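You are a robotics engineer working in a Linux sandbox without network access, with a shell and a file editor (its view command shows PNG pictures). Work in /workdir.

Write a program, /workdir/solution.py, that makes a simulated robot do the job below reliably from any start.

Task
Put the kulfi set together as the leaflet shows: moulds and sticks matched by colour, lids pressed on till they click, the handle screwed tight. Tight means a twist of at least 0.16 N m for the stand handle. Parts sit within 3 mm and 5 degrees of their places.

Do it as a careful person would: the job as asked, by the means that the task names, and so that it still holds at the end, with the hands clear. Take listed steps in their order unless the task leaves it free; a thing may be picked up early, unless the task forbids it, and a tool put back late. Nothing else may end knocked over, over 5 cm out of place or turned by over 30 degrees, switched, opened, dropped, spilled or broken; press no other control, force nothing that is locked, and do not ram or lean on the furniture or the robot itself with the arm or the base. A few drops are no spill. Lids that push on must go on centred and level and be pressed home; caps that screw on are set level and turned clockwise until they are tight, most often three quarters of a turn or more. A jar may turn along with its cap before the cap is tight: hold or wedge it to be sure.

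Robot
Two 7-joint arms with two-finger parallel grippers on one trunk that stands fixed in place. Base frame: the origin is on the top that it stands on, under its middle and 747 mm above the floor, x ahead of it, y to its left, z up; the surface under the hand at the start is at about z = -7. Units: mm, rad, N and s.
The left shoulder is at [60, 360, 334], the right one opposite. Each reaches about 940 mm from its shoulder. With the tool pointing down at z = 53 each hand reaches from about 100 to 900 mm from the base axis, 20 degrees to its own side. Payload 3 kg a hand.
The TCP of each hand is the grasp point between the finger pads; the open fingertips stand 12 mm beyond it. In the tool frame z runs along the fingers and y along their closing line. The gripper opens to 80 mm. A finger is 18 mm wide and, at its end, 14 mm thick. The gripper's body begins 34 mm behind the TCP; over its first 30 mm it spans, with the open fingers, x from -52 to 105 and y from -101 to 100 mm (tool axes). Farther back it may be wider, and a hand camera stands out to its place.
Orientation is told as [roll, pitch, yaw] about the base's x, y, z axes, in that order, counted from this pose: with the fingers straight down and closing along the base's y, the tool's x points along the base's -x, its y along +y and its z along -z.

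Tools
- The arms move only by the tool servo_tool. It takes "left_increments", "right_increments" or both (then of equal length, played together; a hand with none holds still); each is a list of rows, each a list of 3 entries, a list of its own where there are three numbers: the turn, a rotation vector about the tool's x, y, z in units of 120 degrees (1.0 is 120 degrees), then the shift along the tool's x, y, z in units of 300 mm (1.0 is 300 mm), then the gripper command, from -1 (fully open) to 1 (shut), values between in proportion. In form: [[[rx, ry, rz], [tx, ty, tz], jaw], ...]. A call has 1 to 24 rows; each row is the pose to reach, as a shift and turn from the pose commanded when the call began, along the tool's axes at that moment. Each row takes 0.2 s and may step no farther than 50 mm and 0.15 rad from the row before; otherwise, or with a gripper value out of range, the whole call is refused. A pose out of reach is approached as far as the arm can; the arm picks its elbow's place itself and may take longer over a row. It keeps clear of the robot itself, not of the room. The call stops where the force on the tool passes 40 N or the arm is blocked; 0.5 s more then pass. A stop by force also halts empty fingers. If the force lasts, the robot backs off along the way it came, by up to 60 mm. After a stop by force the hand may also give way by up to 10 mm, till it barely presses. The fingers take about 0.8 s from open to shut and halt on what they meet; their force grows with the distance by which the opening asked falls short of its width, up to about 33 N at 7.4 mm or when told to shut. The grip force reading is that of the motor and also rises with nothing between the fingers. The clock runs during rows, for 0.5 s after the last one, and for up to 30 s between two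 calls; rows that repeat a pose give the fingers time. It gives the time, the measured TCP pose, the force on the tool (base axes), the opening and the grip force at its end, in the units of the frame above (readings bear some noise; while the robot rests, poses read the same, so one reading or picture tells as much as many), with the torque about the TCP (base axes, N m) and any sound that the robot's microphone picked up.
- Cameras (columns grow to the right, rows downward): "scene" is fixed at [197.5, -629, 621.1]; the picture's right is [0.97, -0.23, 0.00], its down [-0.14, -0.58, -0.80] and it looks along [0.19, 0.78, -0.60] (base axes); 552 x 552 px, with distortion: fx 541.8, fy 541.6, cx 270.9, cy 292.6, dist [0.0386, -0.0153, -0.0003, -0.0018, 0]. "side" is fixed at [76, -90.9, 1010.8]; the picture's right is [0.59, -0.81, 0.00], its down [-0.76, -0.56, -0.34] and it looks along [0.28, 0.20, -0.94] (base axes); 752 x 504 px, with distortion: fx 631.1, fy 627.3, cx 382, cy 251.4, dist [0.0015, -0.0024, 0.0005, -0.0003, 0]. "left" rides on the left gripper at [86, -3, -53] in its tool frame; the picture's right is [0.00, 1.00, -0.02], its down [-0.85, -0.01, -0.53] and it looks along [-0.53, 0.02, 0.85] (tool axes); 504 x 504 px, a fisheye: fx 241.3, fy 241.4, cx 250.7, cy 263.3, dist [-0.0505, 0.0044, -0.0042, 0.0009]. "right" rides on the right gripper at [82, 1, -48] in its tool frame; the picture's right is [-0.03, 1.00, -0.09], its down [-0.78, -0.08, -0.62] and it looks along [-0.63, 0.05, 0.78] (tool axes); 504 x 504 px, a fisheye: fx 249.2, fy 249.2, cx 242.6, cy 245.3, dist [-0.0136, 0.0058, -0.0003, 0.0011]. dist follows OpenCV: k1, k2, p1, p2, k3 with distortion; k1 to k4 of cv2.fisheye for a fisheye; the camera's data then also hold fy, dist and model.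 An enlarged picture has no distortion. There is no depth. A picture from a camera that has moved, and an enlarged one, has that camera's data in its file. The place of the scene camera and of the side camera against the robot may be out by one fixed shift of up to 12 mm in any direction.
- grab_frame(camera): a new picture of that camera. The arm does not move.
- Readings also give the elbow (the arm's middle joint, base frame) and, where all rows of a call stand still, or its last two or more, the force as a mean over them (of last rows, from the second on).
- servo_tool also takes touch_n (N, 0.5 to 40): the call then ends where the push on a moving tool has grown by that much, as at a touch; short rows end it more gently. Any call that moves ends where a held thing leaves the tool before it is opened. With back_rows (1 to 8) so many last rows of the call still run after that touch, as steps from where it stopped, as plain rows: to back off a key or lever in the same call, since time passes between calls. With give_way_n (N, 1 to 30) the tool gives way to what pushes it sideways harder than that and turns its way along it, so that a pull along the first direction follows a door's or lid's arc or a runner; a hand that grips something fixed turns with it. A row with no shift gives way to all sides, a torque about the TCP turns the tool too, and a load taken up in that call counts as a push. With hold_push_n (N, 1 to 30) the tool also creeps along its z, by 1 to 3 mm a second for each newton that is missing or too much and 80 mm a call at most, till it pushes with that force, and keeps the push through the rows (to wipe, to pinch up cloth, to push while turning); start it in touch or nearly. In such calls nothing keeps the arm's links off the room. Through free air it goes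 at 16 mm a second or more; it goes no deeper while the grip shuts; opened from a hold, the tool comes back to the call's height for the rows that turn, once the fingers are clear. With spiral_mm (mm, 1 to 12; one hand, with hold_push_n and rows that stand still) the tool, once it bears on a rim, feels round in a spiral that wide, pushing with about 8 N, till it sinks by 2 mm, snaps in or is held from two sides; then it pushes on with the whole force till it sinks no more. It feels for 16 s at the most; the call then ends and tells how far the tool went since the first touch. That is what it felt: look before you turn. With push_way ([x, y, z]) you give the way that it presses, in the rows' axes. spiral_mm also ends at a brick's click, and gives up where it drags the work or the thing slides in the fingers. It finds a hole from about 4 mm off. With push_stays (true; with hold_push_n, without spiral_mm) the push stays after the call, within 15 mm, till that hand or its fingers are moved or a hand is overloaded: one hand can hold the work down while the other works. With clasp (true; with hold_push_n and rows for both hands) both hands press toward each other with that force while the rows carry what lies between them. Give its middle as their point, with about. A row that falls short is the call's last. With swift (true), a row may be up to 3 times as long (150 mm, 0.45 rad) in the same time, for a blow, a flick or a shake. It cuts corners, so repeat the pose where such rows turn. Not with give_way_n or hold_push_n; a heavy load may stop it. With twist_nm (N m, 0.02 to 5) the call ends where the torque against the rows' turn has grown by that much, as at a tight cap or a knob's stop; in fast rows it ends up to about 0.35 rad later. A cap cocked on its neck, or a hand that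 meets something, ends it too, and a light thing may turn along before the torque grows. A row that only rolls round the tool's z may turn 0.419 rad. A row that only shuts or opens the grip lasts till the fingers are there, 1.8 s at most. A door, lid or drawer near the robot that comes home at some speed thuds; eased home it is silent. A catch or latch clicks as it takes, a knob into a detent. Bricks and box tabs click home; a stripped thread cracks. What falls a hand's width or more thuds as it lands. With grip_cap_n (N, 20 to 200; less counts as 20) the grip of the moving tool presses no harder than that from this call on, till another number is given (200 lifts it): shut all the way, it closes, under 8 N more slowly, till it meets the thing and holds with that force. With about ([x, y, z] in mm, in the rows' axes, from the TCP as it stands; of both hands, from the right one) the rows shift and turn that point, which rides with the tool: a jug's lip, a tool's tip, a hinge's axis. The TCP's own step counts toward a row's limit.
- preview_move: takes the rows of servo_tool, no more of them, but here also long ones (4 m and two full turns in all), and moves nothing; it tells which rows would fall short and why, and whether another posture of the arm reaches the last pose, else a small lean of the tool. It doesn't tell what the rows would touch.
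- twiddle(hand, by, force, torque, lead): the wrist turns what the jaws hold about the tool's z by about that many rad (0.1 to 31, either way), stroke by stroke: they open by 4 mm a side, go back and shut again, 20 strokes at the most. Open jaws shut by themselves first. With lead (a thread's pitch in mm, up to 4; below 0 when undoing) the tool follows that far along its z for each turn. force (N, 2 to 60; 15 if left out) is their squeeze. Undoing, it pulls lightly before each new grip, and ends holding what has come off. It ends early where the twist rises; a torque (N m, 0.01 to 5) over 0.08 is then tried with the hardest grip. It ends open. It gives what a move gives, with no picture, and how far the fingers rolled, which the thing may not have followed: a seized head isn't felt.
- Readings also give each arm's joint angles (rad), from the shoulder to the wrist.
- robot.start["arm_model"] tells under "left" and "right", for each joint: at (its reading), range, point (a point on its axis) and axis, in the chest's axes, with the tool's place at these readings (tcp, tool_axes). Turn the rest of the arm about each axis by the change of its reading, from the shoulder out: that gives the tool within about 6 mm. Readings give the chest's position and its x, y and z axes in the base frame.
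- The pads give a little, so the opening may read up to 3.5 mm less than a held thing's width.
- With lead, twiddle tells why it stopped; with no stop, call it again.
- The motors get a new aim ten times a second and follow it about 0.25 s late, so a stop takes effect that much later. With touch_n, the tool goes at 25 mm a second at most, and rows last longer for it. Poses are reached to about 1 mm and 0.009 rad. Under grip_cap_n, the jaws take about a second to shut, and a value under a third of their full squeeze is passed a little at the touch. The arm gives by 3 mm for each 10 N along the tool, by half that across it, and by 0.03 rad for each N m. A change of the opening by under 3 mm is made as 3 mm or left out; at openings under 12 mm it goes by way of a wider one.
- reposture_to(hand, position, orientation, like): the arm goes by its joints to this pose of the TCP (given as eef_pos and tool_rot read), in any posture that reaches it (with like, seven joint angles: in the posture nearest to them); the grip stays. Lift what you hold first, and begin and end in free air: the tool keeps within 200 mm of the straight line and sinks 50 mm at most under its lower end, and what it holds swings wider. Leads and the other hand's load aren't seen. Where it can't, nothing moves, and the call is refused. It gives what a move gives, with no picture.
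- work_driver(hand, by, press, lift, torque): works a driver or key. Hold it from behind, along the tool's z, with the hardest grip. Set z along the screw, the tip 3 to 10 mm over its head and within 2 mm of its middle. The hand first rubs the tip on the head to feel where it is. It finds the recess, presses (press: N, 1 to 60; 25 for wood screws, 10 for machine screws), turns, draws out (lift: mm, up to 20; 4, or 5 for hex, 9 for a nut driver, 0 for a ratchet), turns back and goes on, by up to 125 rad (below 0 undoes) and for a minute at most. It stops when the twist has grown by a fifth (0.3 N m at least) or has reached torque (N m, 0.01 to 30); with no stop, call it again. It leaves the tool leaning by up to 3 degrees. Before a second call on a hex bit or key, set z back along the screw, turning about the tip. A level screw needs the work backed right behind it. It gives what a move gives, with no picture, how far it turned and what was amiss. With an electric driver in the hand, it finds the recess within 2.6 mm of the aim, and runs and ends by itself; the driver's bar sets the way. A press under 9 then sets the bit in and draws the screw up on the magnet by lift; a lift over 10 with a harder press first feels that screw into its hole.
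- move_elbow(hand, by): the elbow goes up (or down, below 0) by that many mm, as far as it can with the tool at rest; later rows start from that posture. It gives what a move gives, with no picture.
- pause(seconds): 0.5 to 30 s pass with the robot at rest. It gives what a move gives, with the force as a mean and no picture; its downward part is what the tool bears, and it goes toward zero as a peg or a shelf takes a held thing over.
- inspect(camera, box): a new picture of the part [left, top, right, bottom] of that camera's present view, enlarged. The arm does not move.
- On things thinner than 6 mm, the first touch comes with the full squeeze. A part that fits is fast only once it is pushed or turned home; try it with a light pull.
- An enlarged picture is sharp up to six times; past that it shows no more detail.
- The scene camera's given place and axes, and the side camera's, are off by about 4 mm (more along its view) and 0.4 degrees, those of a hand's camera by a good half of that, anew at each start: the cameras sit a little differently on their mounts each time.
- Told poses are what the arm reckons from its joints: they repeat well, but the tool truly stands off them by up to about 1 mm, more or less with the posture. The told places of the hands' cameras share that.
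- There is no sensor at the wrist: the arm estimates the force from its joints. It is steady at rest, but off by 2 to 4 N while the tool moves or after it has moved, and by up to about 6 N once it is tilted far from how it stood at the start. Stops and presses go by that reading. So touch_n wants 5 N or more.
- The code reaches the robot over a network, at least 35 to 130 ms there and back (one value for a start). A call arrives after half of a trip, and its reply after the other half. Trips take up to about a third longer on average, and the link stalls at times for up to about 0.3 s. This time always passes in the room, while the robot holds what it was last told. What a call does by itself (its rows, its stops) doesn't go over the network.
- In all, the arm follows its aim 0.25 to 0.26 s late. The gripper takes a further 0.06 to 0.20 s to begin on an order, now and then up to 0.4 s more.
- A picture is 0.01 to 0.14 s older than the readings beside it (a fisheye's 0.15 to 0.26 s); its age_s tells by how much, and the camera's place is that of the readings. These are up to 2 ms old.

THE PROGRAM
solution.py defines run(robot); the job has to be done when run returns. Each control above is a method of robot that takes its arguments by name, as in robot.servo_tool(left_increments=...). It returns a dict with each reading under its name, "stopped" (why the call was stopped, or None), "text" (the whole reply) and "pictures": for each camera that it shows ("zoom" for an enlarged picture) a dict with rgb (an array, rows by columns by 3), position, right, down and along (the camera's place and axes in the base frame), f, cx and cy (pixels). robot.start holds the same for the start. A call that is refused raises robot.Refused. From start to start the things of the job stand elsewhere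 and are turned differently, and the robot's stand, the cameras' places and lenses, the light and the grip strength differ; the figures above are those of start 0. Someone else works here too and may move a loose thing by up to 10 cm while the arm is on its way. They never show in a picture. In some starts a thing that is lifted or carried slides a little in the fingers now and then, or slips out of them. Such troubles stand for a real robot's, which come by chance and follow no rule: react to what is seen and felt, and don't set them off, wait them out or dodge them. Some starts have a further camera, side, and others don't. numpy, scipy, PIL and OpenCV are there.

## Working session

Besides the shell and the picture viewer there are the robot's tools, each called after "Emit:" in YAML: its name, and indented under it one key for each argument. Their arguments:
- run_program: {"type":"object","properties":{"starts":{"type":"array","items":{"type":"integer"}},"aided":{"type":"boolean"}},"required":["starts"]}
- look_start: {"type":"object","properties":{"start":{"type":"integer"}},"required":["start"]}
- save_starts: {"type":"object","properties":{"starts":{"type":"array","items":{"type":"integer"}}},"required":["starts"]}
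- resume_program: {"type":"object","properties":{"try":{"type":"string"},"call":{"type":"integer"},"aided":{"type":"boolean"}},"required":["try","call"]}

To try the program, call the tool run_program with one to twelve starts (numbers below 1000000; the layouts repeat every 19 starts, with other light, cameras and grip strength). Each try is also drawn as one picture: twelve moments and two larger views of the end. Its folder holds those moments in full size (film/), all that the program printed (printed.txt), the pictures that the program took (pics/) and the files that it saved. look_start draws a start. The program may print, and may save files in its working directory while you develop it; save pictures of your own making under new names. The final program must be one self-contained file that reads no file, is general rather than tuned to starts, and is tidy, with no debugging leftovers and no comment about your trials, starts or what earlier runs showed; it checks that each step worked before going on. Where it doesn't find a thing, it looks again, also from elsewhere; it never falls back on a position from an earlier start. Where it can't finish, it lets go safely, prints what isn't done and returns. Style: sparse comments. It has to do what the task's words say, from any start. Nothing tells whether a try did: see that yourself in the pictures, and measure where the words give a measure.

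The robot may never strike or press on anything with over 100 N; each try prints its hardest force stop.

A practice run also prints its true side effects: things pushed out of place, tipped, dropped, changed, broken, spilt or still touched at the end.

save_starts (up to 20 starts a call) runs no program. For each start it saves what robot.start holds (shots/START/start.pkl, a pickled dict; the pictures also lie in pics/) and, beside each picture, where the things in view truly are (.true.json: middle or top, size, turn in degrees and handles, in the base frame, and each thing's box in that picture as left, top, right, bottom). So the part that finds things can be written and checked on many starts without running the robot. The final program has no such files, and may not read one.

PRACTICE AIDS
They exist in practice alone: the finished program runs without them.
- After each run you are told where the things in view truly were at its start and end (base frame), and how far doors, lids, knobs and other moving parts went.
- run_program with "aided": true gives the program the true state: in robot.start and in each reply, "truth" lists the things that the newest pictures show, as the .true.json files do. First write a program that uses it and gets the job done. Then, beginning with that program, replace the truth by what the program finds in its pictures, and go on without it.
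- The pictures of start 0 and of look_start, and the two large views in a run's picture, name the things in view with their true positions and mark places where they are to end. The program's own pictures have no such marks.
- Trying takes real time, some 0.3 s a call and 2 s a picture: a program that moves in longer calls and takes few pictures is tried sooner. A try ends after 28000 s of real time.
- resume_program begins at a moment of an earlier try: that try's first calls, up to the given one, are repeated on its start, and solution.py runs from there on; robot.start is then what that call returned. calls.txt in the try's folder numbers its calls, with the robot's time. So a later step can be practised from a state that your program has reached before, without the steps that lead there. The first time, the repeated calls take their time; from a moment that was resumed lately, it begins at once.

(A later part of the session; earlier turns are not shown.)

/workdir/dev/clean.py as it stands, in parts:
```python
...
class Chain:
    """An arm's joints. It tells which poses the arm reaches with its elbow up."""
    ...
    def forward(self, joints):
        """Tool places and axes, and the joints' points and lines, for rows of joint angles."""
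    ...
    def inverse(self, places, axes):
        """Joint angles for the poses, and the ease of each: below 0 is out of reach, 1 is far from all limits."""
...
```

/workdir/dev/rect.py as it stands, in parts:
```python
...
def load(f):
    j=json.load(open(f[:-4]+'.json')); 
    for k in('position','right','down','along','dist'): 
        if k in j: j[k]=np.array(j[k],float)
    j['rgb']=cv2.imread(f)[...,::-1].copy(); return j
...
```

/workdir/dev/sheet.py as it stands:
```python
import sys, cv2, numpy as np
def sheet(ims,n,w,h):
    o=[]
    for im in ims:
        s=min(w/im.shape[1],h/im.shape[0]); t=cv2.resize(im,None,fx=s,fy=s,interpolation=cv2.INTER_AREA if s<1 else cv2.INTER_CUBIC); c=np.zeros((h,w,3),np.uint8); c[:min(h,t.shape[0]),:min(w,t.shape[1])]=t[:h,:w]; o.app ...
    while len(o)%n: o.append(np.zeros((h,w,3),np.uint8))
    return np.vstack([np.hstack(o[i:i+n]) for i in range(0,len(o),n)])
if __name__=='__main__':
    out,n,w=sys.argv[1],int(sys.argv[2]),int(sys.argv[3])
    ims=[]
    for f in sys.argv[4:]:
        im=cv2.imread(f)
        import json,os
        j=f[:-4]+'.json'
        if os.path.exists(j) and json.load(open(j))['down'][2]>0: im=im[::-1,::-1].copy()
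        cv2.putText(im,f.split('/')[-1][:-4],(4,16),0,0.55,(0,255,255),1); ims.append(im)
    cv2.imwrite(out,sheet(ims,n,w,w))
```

View /workdir/my/a.png

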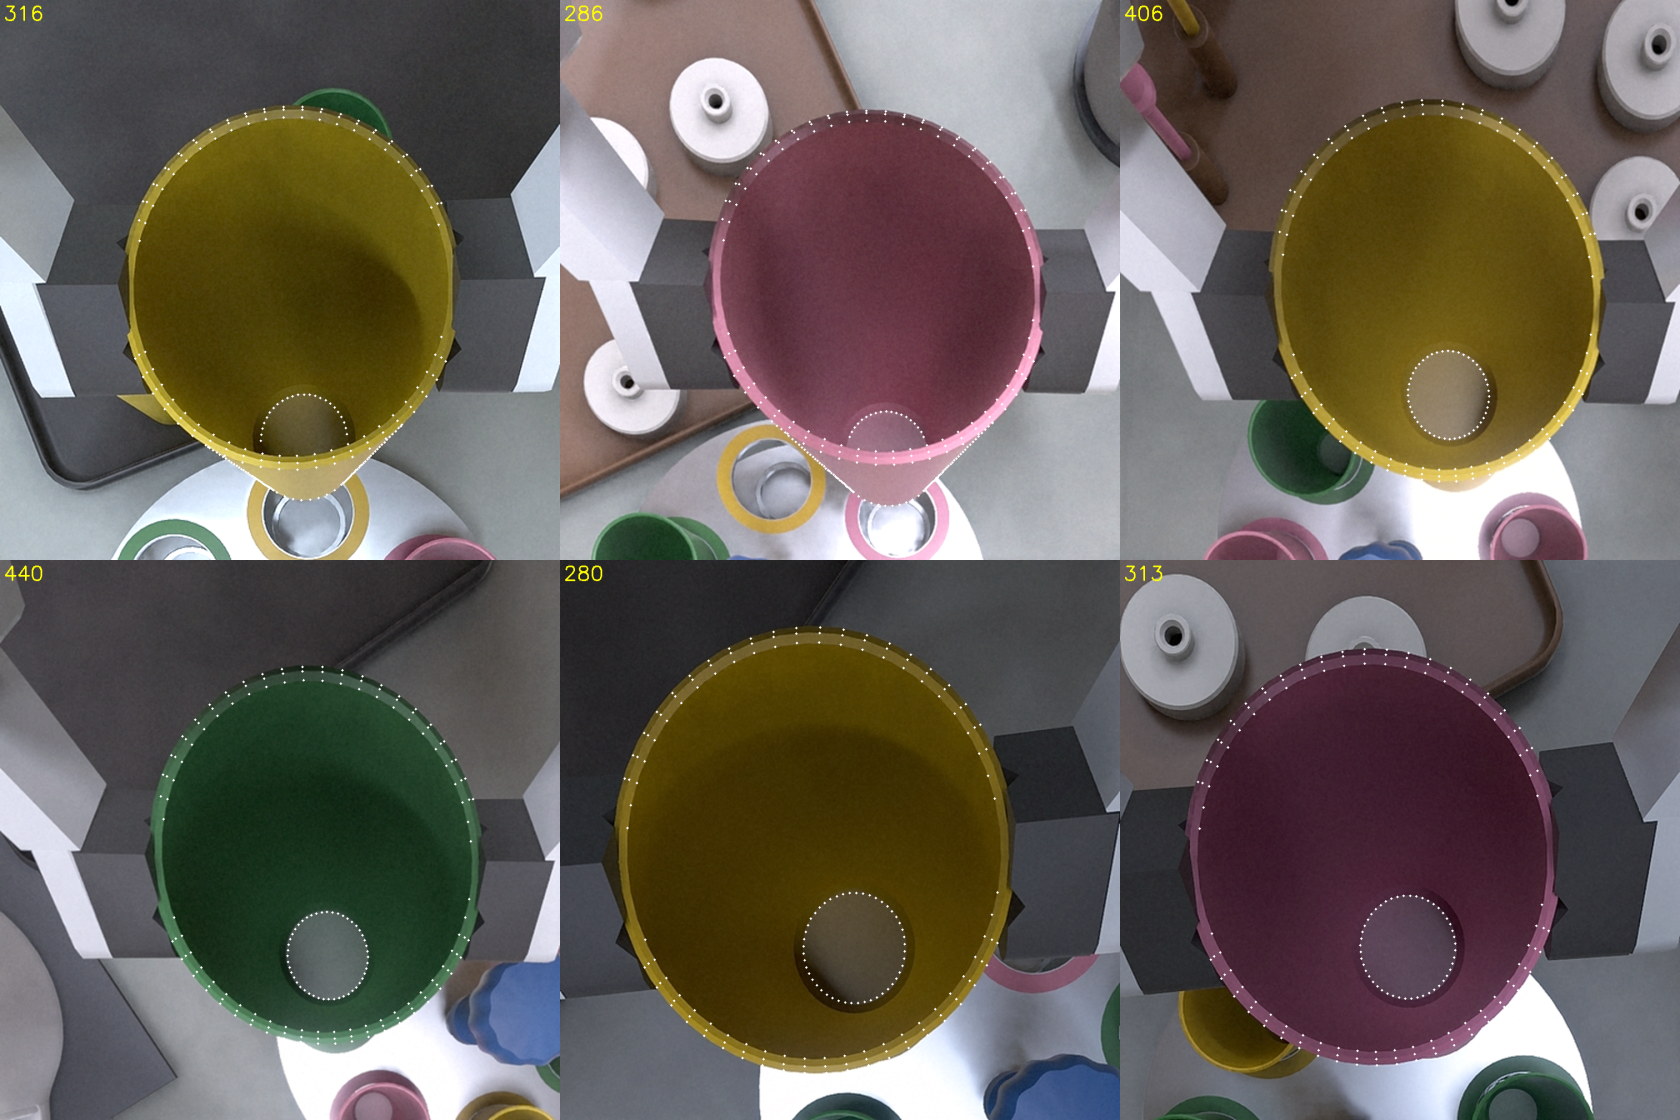

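```bash
cd /workdir && sed -n '/PLAN white/,$p' runs/012_start10/log.txt | grep -v "spot_stand\|feel\|locate_held\|locate_stand" | cut -c1-330 | head -50; python - <<'E'
import sys,glob,json,cv2,numpy as np; sys.path.insert(0,'dev')
from sheet import sheet
ims=[]
for d in sorted(glob.glob('shots/*'),key=lambda d:int(d.split('/')[1])):
    f=glob.glob(d+'/pics/*scene.png')[0]; im=cv2.imread(f)[60:400,330:]
    im=np.clip(im*(230/np.percentile(im,98)),0,255).astype(np.uint8); ims.append(im)
print(len(ims)); cv2.imwrite('my/a.png',sheet(ims,7,270,400))
E
```

```text
[452 770s] PLAN white lid [250.4 -70.6  -1. ] az1.00 left lean0 w15.7 cost0.4/0.0 cpu0
[460 785s]   fit locate white lid q0.84 d[2.6 5.6 3.1] tilt0.0/0.0
[464 789s]   fit locate white lid q0.14 d[3.5 0.2 0.2] tilt0.0/0.0
[464 789s] TROUBLE the white lid is not where it was
[465 791s]   !! move_elbow None ['left hand out of reach, approached as far as the arm can: row 1', [-1.332, -0.442, 2.581, 2.452, 0.663, 0.379, -0.511], [-0.065, -0.162, 0.122, 2.342, 0.031, 0.96, 0.037], [252.9, -65.3, 51.2], [539.7, -330.1, 299.6]]
[473 805s]   !! move_elbow None ['left hand out of reach, approached as far as the arm can: row 1', [-2.386, 0.407, 2.566, 2.585, -0.138, 1.257, 0.325], [-0.065, -0.162, 0.122, 2.342, 0.031, 0.96, 0.037], [389.2, 294.8, 259.7], [539.7, -330.3, 299.5]]
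[501 841s] SURVEY 6 views 12 of 12 stand [318.3 204.7  -5.1] | wl226,-86 wl238,-3 wl327,-66 wl362,45 wl250,-175 wl366,-151 ps462,-45 ps458,51 ys460,3 ys464,-140 gs466,-188 gs462,-93
[501 841s] PLAN white lid [326.7 -66.4  -1.1] az1.00 left lean0 w15.7 cost0.4/0.0 cpu1
[506 854s]   !! move_elbow None ['left hand out of reach, approached as far as the arm can: row 1', [-2.665, 0.328, 2.101, 2.332, -0.335, 1.005, -0.36], [-0.038, -0.166, 0.098, 2.346, 0.021, 0.956, 0.044], [453.2, 635.8, 299.5], [539.7, -330.4, 300.1]]
[514 870s]   fit locate white lid q0.94 d[1.5 5.2 5.5] tilt0.0/0.0 err[-0.8  1.8  5.1] tt0
[518 877s]   fit locate white lid q0.83 d[-0.2  0.6 -3. ] tilt0.1/0.1 err[-0.9  2.3  2.1] tt0
[522 883s]   width 14.7 q [-1.43, -0.61, 2.54, 2.3, 0.84, 0.46, -0.64]
[527 895s]  SEAT white lid 0 q [-1.83, 0.72, 2.14, 2.79, -0.76, 0.95, 0.68]
[535 902s]   fit locate pink mould q0.98 d[ 0.3  0.1 -0.5] tilt0.0/0.0 err[ 0.8  0.2 -0.9] tt0
[539 911s]   !! servo_tool stopped in row 12 (left hand): the force on the tool changed by as much as was asked; the commanded pose now lies on the row's line, as far along as the tool got ['heard: snap']
[544 915s]   fit locate white lid q0.84 d[-3.   1.5  2.2] tilt0.0/0.0 err[-1.6  1.1  2. ] tt0
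[544 915s] PLAN white lid [226.  -86.4  -1.1] az1.00 left lean0 w15.7 cost0.5/0.0 cpu0
[545 917s]   !! move_elbow None ['left hand out of reach, approached as far as the arm can: row 1', [-2.023, 0.257, 2.318, 2.852, -0.375, 0.531, 0.384], [-0.038, -0.166, 0.098, 2.346, 0.021, 0.956, 0.044], [384.3, 228.9, 144.0], [539.6, -330.5, 300.0]]
[552 929s]   fit locate white lid q0.84 d[0.5 7.4 1.9] tilt0.0/0.0
[555 931s]   fit locate white lid q0.83 d[-0.2  0.2  0.4] tilt0.0/0.1
[559 937s]   width 14.4 q [-1.2, -0.56, 2.54, 2.39, 0.87, 0.4, -0.59]
[564 949s]  SEAT white lid 5 q [-1.63, 0.62, 2.13, 2.74, -0.69, 0.88, 0.94]
[572 955s]   fit locate green mould q0.90 d[-0.2 -0.1 -0.5] tilt0.0/0.0 err[ 1.6 -0.7 -0.8] tt0
[576 965s]   !! servo_tool stopped in row 10 (left hand): the force on the tool passed its limit at 44 N (the readings are from after the stop); the commanded pose is now the measured one ['heard: snap']
[581 969s]   fit locate white lid q0.87 d[-3.   0.8  2. ] tilt0.0/0.0
[581 969s] PLAN white lid [238.   -2.7  -1.1] az1.00 right lean0 w15.7 cost0.7/0.0 cpu0
[593 991s]   fit locate white lid q0.85 d[-0.4  1.3  2.3] tilt0.1/0.1 err[-1.4 -3.4  1.9] tt0
[597 995s]   fit locate white lid q0.81 d[-0.1  0.   0.2] tilt0.0/0.1 err[-1.5 -3.3  2.1] tt0
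[601 1001s]   width 15.0 q [0.71, 0.38, 0.27, 2.64, -0.61, 0.16, 0.52]
[605 1010s]  SEAT white lid 1 q [0.7, 0.62, 0.57, 1.59, -0.38, 1.04, 0.59]
[613 1017s]   fit locate yellow mould q0.99 d[ 0.2  1.8 -0.5] tilt0.0/0.0 err[ 0.1  0.1 -0.8] tt0
[621 1032s]   fit locate yellow mould q0.99 d[ 0.7  1.8 -0.6] tilt0.0/0.0 err[ 0.6  0.1 -0.9] tt0
[629 1045s]   fit locate yellow mould q0.97 d[ 0.2  2.  -0.5] tilt0.0/0.0 err[ 0.1 -0.6 -0.8] tt0
[634 1058s] TROUBLE the white lid does not go in
[653 1082s]   !! move_elbow None ['left hand out of reach, approached as far as the arm can: row 1', [-2.641, 0.337, 2.079, 2.327, -0.347, 1.014, -0.347], [0.023, -0.164, 0.038, 2.344, 0.005, 0.962, 0.058], [454.0, 635.4, 300.3], [538.7, -330.4, 300.0]]
[666 1101s]   !! move_elbow None ['left hand out of reach, approached as far as the arm can: row 1', [-2.611, 0.44, 2.421, 2.566, -0.33, 1.297, 0.058], [0.023, -0.164, 0.038, 2.344, 0.005, 0.962, 0.058], [389.3, 445.2, 260.0], [538.7, -330.2, 300.0]]
[672 1110s] SURVEY 6 views 9 of 9 stand [318.4 204.9  -5.2] | wl362,45 wl250,-175 wl365,-151 ps461,-45 ps458,50 ys459,2 ys463,-139 gs466,-188 gs462,-93
[681 1135s]  SEAT white lid 4 q [0.6, 0.19, 0.52, 2.17, -0.13, 0.81, -2.72]
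[689 1142s]   fit locate yellow mould q0.99 d[ 0.3 -0.1 -0.5] tilt0.0/0.0 err[-0.6 -1.1 -0.9] tt0
[692 1150s]   !! servo_tool None ['heard: snap']
[697 1155s]   fit locate white lid q0.81 d[2.6 1.9 1.9] tilt0.0/0.0 err[1.6 0.9 1.6] tt0
[697 1155s] PLAN white lid [ 365.4 -150.6   -1.2] az1.00 right lean0 w15.7 cost2.1/0.0 cpu0
[705 1170s]   fit locate white lid q0.93 d[-2.1  2.5  5.3] tilt0.0/0.0
[709 1177s]   fit locate white lid q0.86 d[-0.2  0.  -2.6] tilt0.1/0.1
[713 1183s]   width 14.7 q [0.37, 0.32, 0.13, 2.75, -0.45, 0.09, 0.28]
[718 1195s]  SEAT white lid 3 q [0.56, 0.28, 0.69, 2.09, -0.23, 0.84, -1.49]
[726 1202s]   fit locate pink mould q0.93 d[-1.5  0.2 -0.5] tilt0.0/0.0 err[-0.2 -0.2 -0.9] tt0
[729 1210s]   !! servo_tool None ['heard: snap']
[734 1215s]   fit locate white lid q0.89 d[ 2.3 -2.   2.5] tilt0.0/0.0
[734 1215s] PLAN white lid [362.1  45.4  -1.2] az1.00 right lean0 w15.7 cost2.9/0.8 cpu0
19
```

View /workdir/my/a.png

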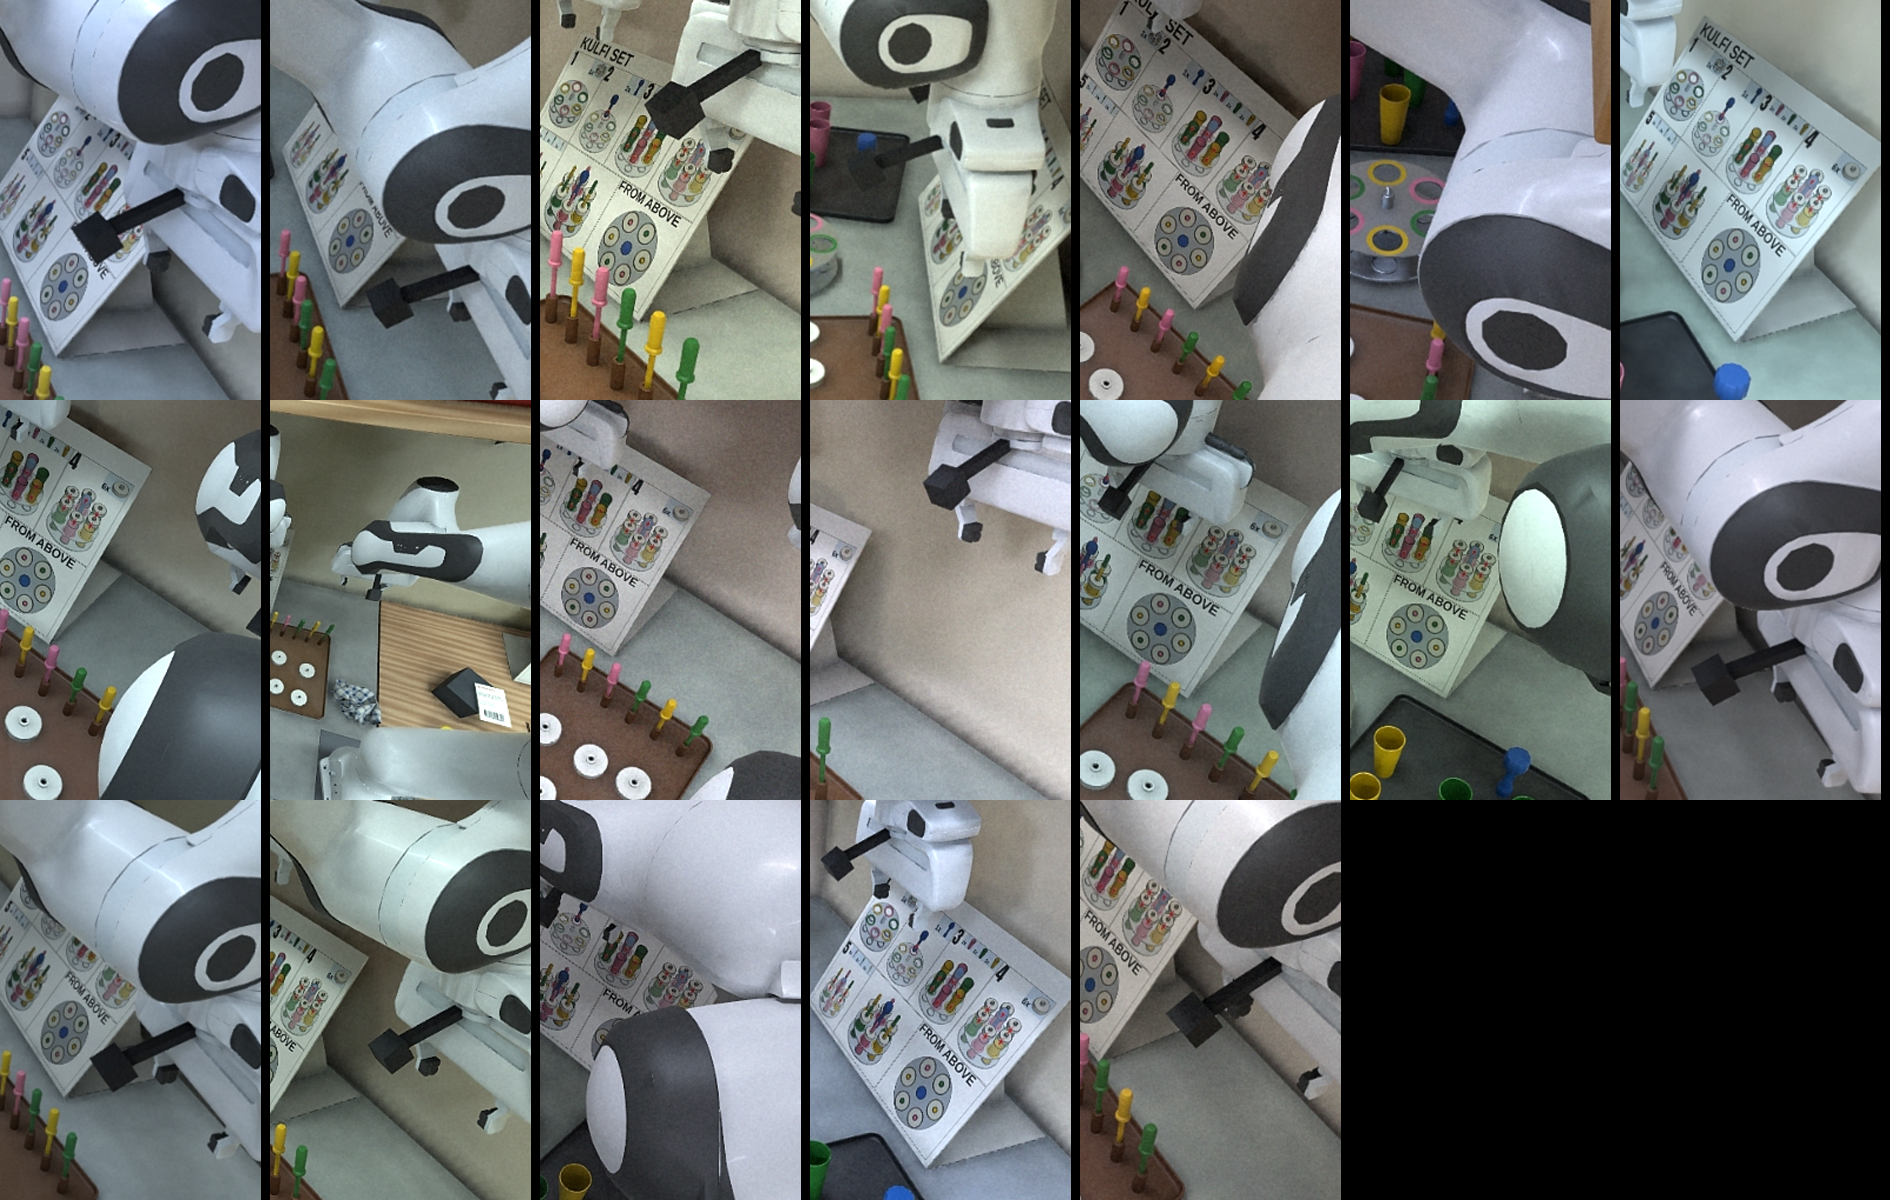

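```bash
cd /workdir && grep -v "spot_stand\|feel\|fit " runs/012_start10/log.txt | grep -B5 -A9 -m1 TROUBLE | cut -c1-420; tail -12 runs/012_start10/log.txt | grep -v spot_stand | cut -c1-300; for s in 12 17; do grep -v "spot_stand\|feel\|fit " runs/012_start$s/log.txt | grep -B3 -m1 "out of reach" | cut -c1-420; done; cat dev/t8.py; grep -h -o '"width\|left_eef_pos' /dev/null
```

```text
[283 517s]  SEAT pink mould 3 q [0.5, -0.72, 0.58, 2.81, -0.18, 1.29, -0.99]
[298 538s] PLAN yellow mould [297.  447.8  -1. ] az1.00 left lean-24 w47.5 cost3.2/0.9 cpu1
[311 557s]   width 45.8 q [0.25, -0.07, -0.67, 2.9, 0.09, 0.7, -2.98]
[315 565s]  SEAT yellow mould 1 q [0.13, -0.92, -0.04, 3.01, 0.45, 0.99, -1.58]
[320 572s]   !! servo_tool None ["left hand out of reach, approached as far as the arm can: row 3 (row 3: the arm would meet the robot's body; short by 14.0 mm and 0.0 rad)", [-0.843, -1.122, 1.119, 3.033, 1.436, 1.433, -2.276], [-0.101, -0.169, 0.162, 2.347, 0.026, 0.96, 0.045], [330.9, 277.6, 179.0], [538.2, -329.9, 300.4]]
[324 575s] TROUBLE the left arm fell short
[325 576s]   !! move_elbow None ['left hand out of reach, approached as far as the arm can: row 1', [-0.838, -1.122, 1.122, 3.032, 1.44, 1.431, -2.271], [-0.101, -0.169, 0.162, 2.347, 0.026, 0.96, 0.047], [331.1, 276.4, 179.0], [538.2, -329.9, 300.4]]
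[332 588s]   !! move_elbow None ['left hand out of reach, approached as far as the arm can: row 1', [-0.407, -0.419, 0.552, 2.571, 0.25, 1.3, -0.042], [-0.101, -0.169, 0.162, 2.347, 0.026, 0.962, 0.047], [389.1, 295.0, 268.2], [538.2, -329.9, 300.3]]
[361 620s] SURVEY 6 views 14 of 14 stand [318.2 204.4  -5. ] | ym217,425 gm219,529 wl238,-3 wl250,-71 wl362,45 wl327,-66 wl250,-175 wl365,-151 ps460,-46 ps457,50 ys458,2 ys464,-139 gs466,-188 gs462,-93
[369 643s]  SEAT yellow mould 1 q [0.0, -0.53, 0.18, 2.68, 0.26, 1.39, -2.84]
[384 663s] PLAN yellow mould [217.3 425.   -1. ] az1.00 left lean48 w47.5 cost4.2/0.9 cpu1
[399 688s]   width 45.8 q [-0.8, 0.05, 0.61, 2.88, -0.3, 1.05, -0.05]
[403 696s]  SEAT yellow mould 4 q [-0.33, -0.23, 1.21, 2.33, -0.16, 1.65, -0.46]
[418 717s] PLAN green mould [218.8 529.3  -1. ] az1.00 left lean48 w47.5 cost6.7/0.8 cpu0
[433 738s]   width 45.8 q [-1.23, 0.19, 0.4, 2.66, -0.09, 1.15, 0.06]
[753 1245s]  SEAT white lid 1 q [0.73, 0.61, 0.53, 1.59, -0.34, 1.04, -0.6]
[755 1246s]   fit locate_stand stand q0.81 d[ 0.5 -0.4 -0. ] yaw-0.1 err[ 0.8 -0.6] tt0
[756 1246s]   fit locate_held white lid q0.83 d[-0.1  0.1  2.9] tilt1.2/1.2
[760 1252s]   fit locate_held white lid q0.75 d[-0.  0.  0.] tilt0.2/0.3
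[761 1252s]   fit locate yellow mould q0.97 d[-0.6  1.4 -0.6] tilt0.0/0.0 err[-0.1 -0.5 -0.9] tt0
[763 1256s]   feel 6 touch left over [-0.1  0.4 16.4] F [-1.6  0.4  3.4]
[764 1259s]   feel 26 touch left over [ 0.7 -0.4 18.2] F [-2.2 -0.3  4.5]
[765 1263s]   !! servo_tool None ['heard: snap']
[765 1263s]   feel 34 free left over [ 0.1 -0.3 11.1] F [-3.5 -8.4 24.1]
[769 1268s]   fit locate_stand stand q0.88 d[-0.7 -0.1  0. ] yaw0.1 err[ 0.1 -0.8] tt0
[770 1268s]   fit locate white lid q0.90 d[ 0.9 -2.6  2. ] tilt0.0/0.0
[770 1268s] TROUBLE no lid can be reached
[215 421s] TROUBLE the yellow mould is not where it was
[250 462s] SURVEY 6 views 17 of 17 stand [386.7 127.2  -6.9] | pm277,-211 pm283,-138 gm369,-219 gm345,-137 wl346,326 wl350,446 wl378,518 wl434,486 wl438,326 wl438,398 ps545,504 ps533,423 ys518,342 ys538,464 gs512,302 gs525,384 ym385,-51
[250 462s] PLAN green mould [ 369.3 -218.6   -2.9] az1.00 left lean12 w41.1 cost0.5/0.2 cpu2
[252 473s]   !! servo_tool None ['left hand out of reach, approached as far as the arm can: row 21 (row 21: the arm would meet the other arm; short by 18.0 mm and 0.035 rad)', [0.562, 0.569, 0.461, 1.662, -0.204, 1.204, 0.208], [0.225, -0.168, -0.159, 2.346, -0.033, 0.96, 0.087], [420.5, -154.6, 191.7], [538.9, -329.9, 300.3]]
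[316 528s]  SEAT yellow mould 4 q [0.6, 0.5, 0.63, 1.67, -0.11, 1.45, -2.66]
[343 560s] PLAN pink mould [ 255.5 -438.5   -3. ] az1.00 right lean36 w42.2 cost8.6/0.6 cpu3
[362 595s]   width 38.5 q [-0.21, 0.04, -0.17, 2.87, 0.02, 0.86, 0.0]
[366 610s]   !! servo_tool None ['right hand out of reach, approached as far as the arm can: row 13 (row 13: the arm would meet the other arm; short by 9.0 mm and 0.0 rad)', [0.024, -0.162, 0.037, 2.342, 0.01, 0.963, 0.051], [0.572, 0.59, 0.454, 1.532, 0.113, 1.58, 0.641], [539.1, 329.6, 300.0], [356.4, 147.6, 235.7]]
# offline planner test on survey data
import sys; sys.path.insert(0,'dev')
from clean import *
import pickle,time,types
np.set_printoptions(suppress=True,precision=0,linewidth=200)
for s in map(int,sys.argv[1:]):
    st,out=pickle.load(open(f'runs/008_start{s}/survey.pkl','rb'))
    J=Job(types.SimpleNamespace(start=st)); V=[]
    for side,p,R,r,pic in out:
        a=J.arms[side=='right']; a.lens=pic; v=a.view(pic); v.mask_hand(); V.append(v)
    J.spot_stand(V); ts=st['truth'][0]
    J.stand=Stand(np.r_[ts['centre'][:2],ts['foot_top_z'][0]],J.stand.yaw,ts['size'][0]/178,J.stand.colours); J.middle=J.stand.foot
    t0=time.time(); J.loose=find_parts(V,J.wanted(),J.stand,J.bounds()); J.views=V
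    print(s,J.middle,len(J.loose),'%.1fs'%(time.time()-t0)); o=''; t0=time.time()
    try:
      for kind in ORDER:
        while J.stand.vacant(kind):
            p=J.choose(kind); J.loose.remove(p.part); a=p.arm; a.grip=p.grip; a.held=p.part
            J.bring=lambda *a:None
            def fi(arm,ring): 
                global o; J.stand.fitted.add((kind,ring)); o+=f'>{ring}'
            def sd(arm,spot):
                global o; J.loose.append(spot); o+=f'>{spot.foot[:2]}'
            J.fit_in,J.set_down=fi,sd
            o+=f" {kind[0]}:{a.side[0]}{np.degrees(p.grip.lean):.0f}({p.cost:.1f})"
            J.deliver(a); a.held=None
    except Trouble as e: o+=' TROUBLE '+str(e)
    print('  ',o,'%.1fs'%(time.time()-t0))
```

```bash
cd /workdir && cat > dev/t10.py <<'E'
from rec import *
st=pickle.load(open('shots/10/start.pkl','rb'))
c=Chain(st['arm_model']['left'],np.array(st['chest position']))
for q in ([0.13, -0.92, -0.04, 3.01, 0.45, 0.99, -1.58],[-0.843, -1.122, 1.119, 3.033, 1.436, 1.433, -2.276]):
    p,R,P,L=c.forward(np.array([q])); print(p,R[0].T,P[0,[3,5,6]],np.linalg.norm(P[0,5]-c.shoulder),sep='\n')
    for z in (p[0,2],90):
        j,e=c.inverse(np.array([[*p[0,:2],z]]),R); print(j,e,c.forward(j)[2][0,5]-c.shoulder)
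E
python dev/t10.py
```

```text
[[331.98 274.96 283.37]]
[[-0.11  0.91 -0.41]
 [ 0.99  0.13  0.01]
 [ 0.06 -0.4  -0.91]]
[[-139.45  389.36  591.13]
 [ 232.24  346.08  472.07]
 [ 325.95  315.08  374.77]]
221.2706525891981
[[ 0.18 -0.92 -0.09  3.01  0.4   0.97 -1.54]] [-1.24] [172.01 -10.84 136.7 ]
[[ 0.35 -0.11 -0.02  2.99  1.41  0.37 -2.49]] [-0.03] [214.57 -72.1  -26.79]
[[330.96 278.05 179.14]]
[[-0.12  0.9  -0.42]
 [ 0.99  0.13  0.01]
 [ 0.06 -0.42 -0.91]]
[[-63.64 109.65 503.65]
 [258.31 303.93 390.49]
 [324.77 319.61 269.89]]
213.77531512870794
[[ 0.28 -0.61 -0.14  3.13  0.64  0.57 -1.82]] [-1.1] [176.08 -26.39  41.41]
[[ 0.32 -0.11 -0.03  2.99  1.42  0.39 -2.51]] [-0.03] [215.06 -66.53 -26.55]
```

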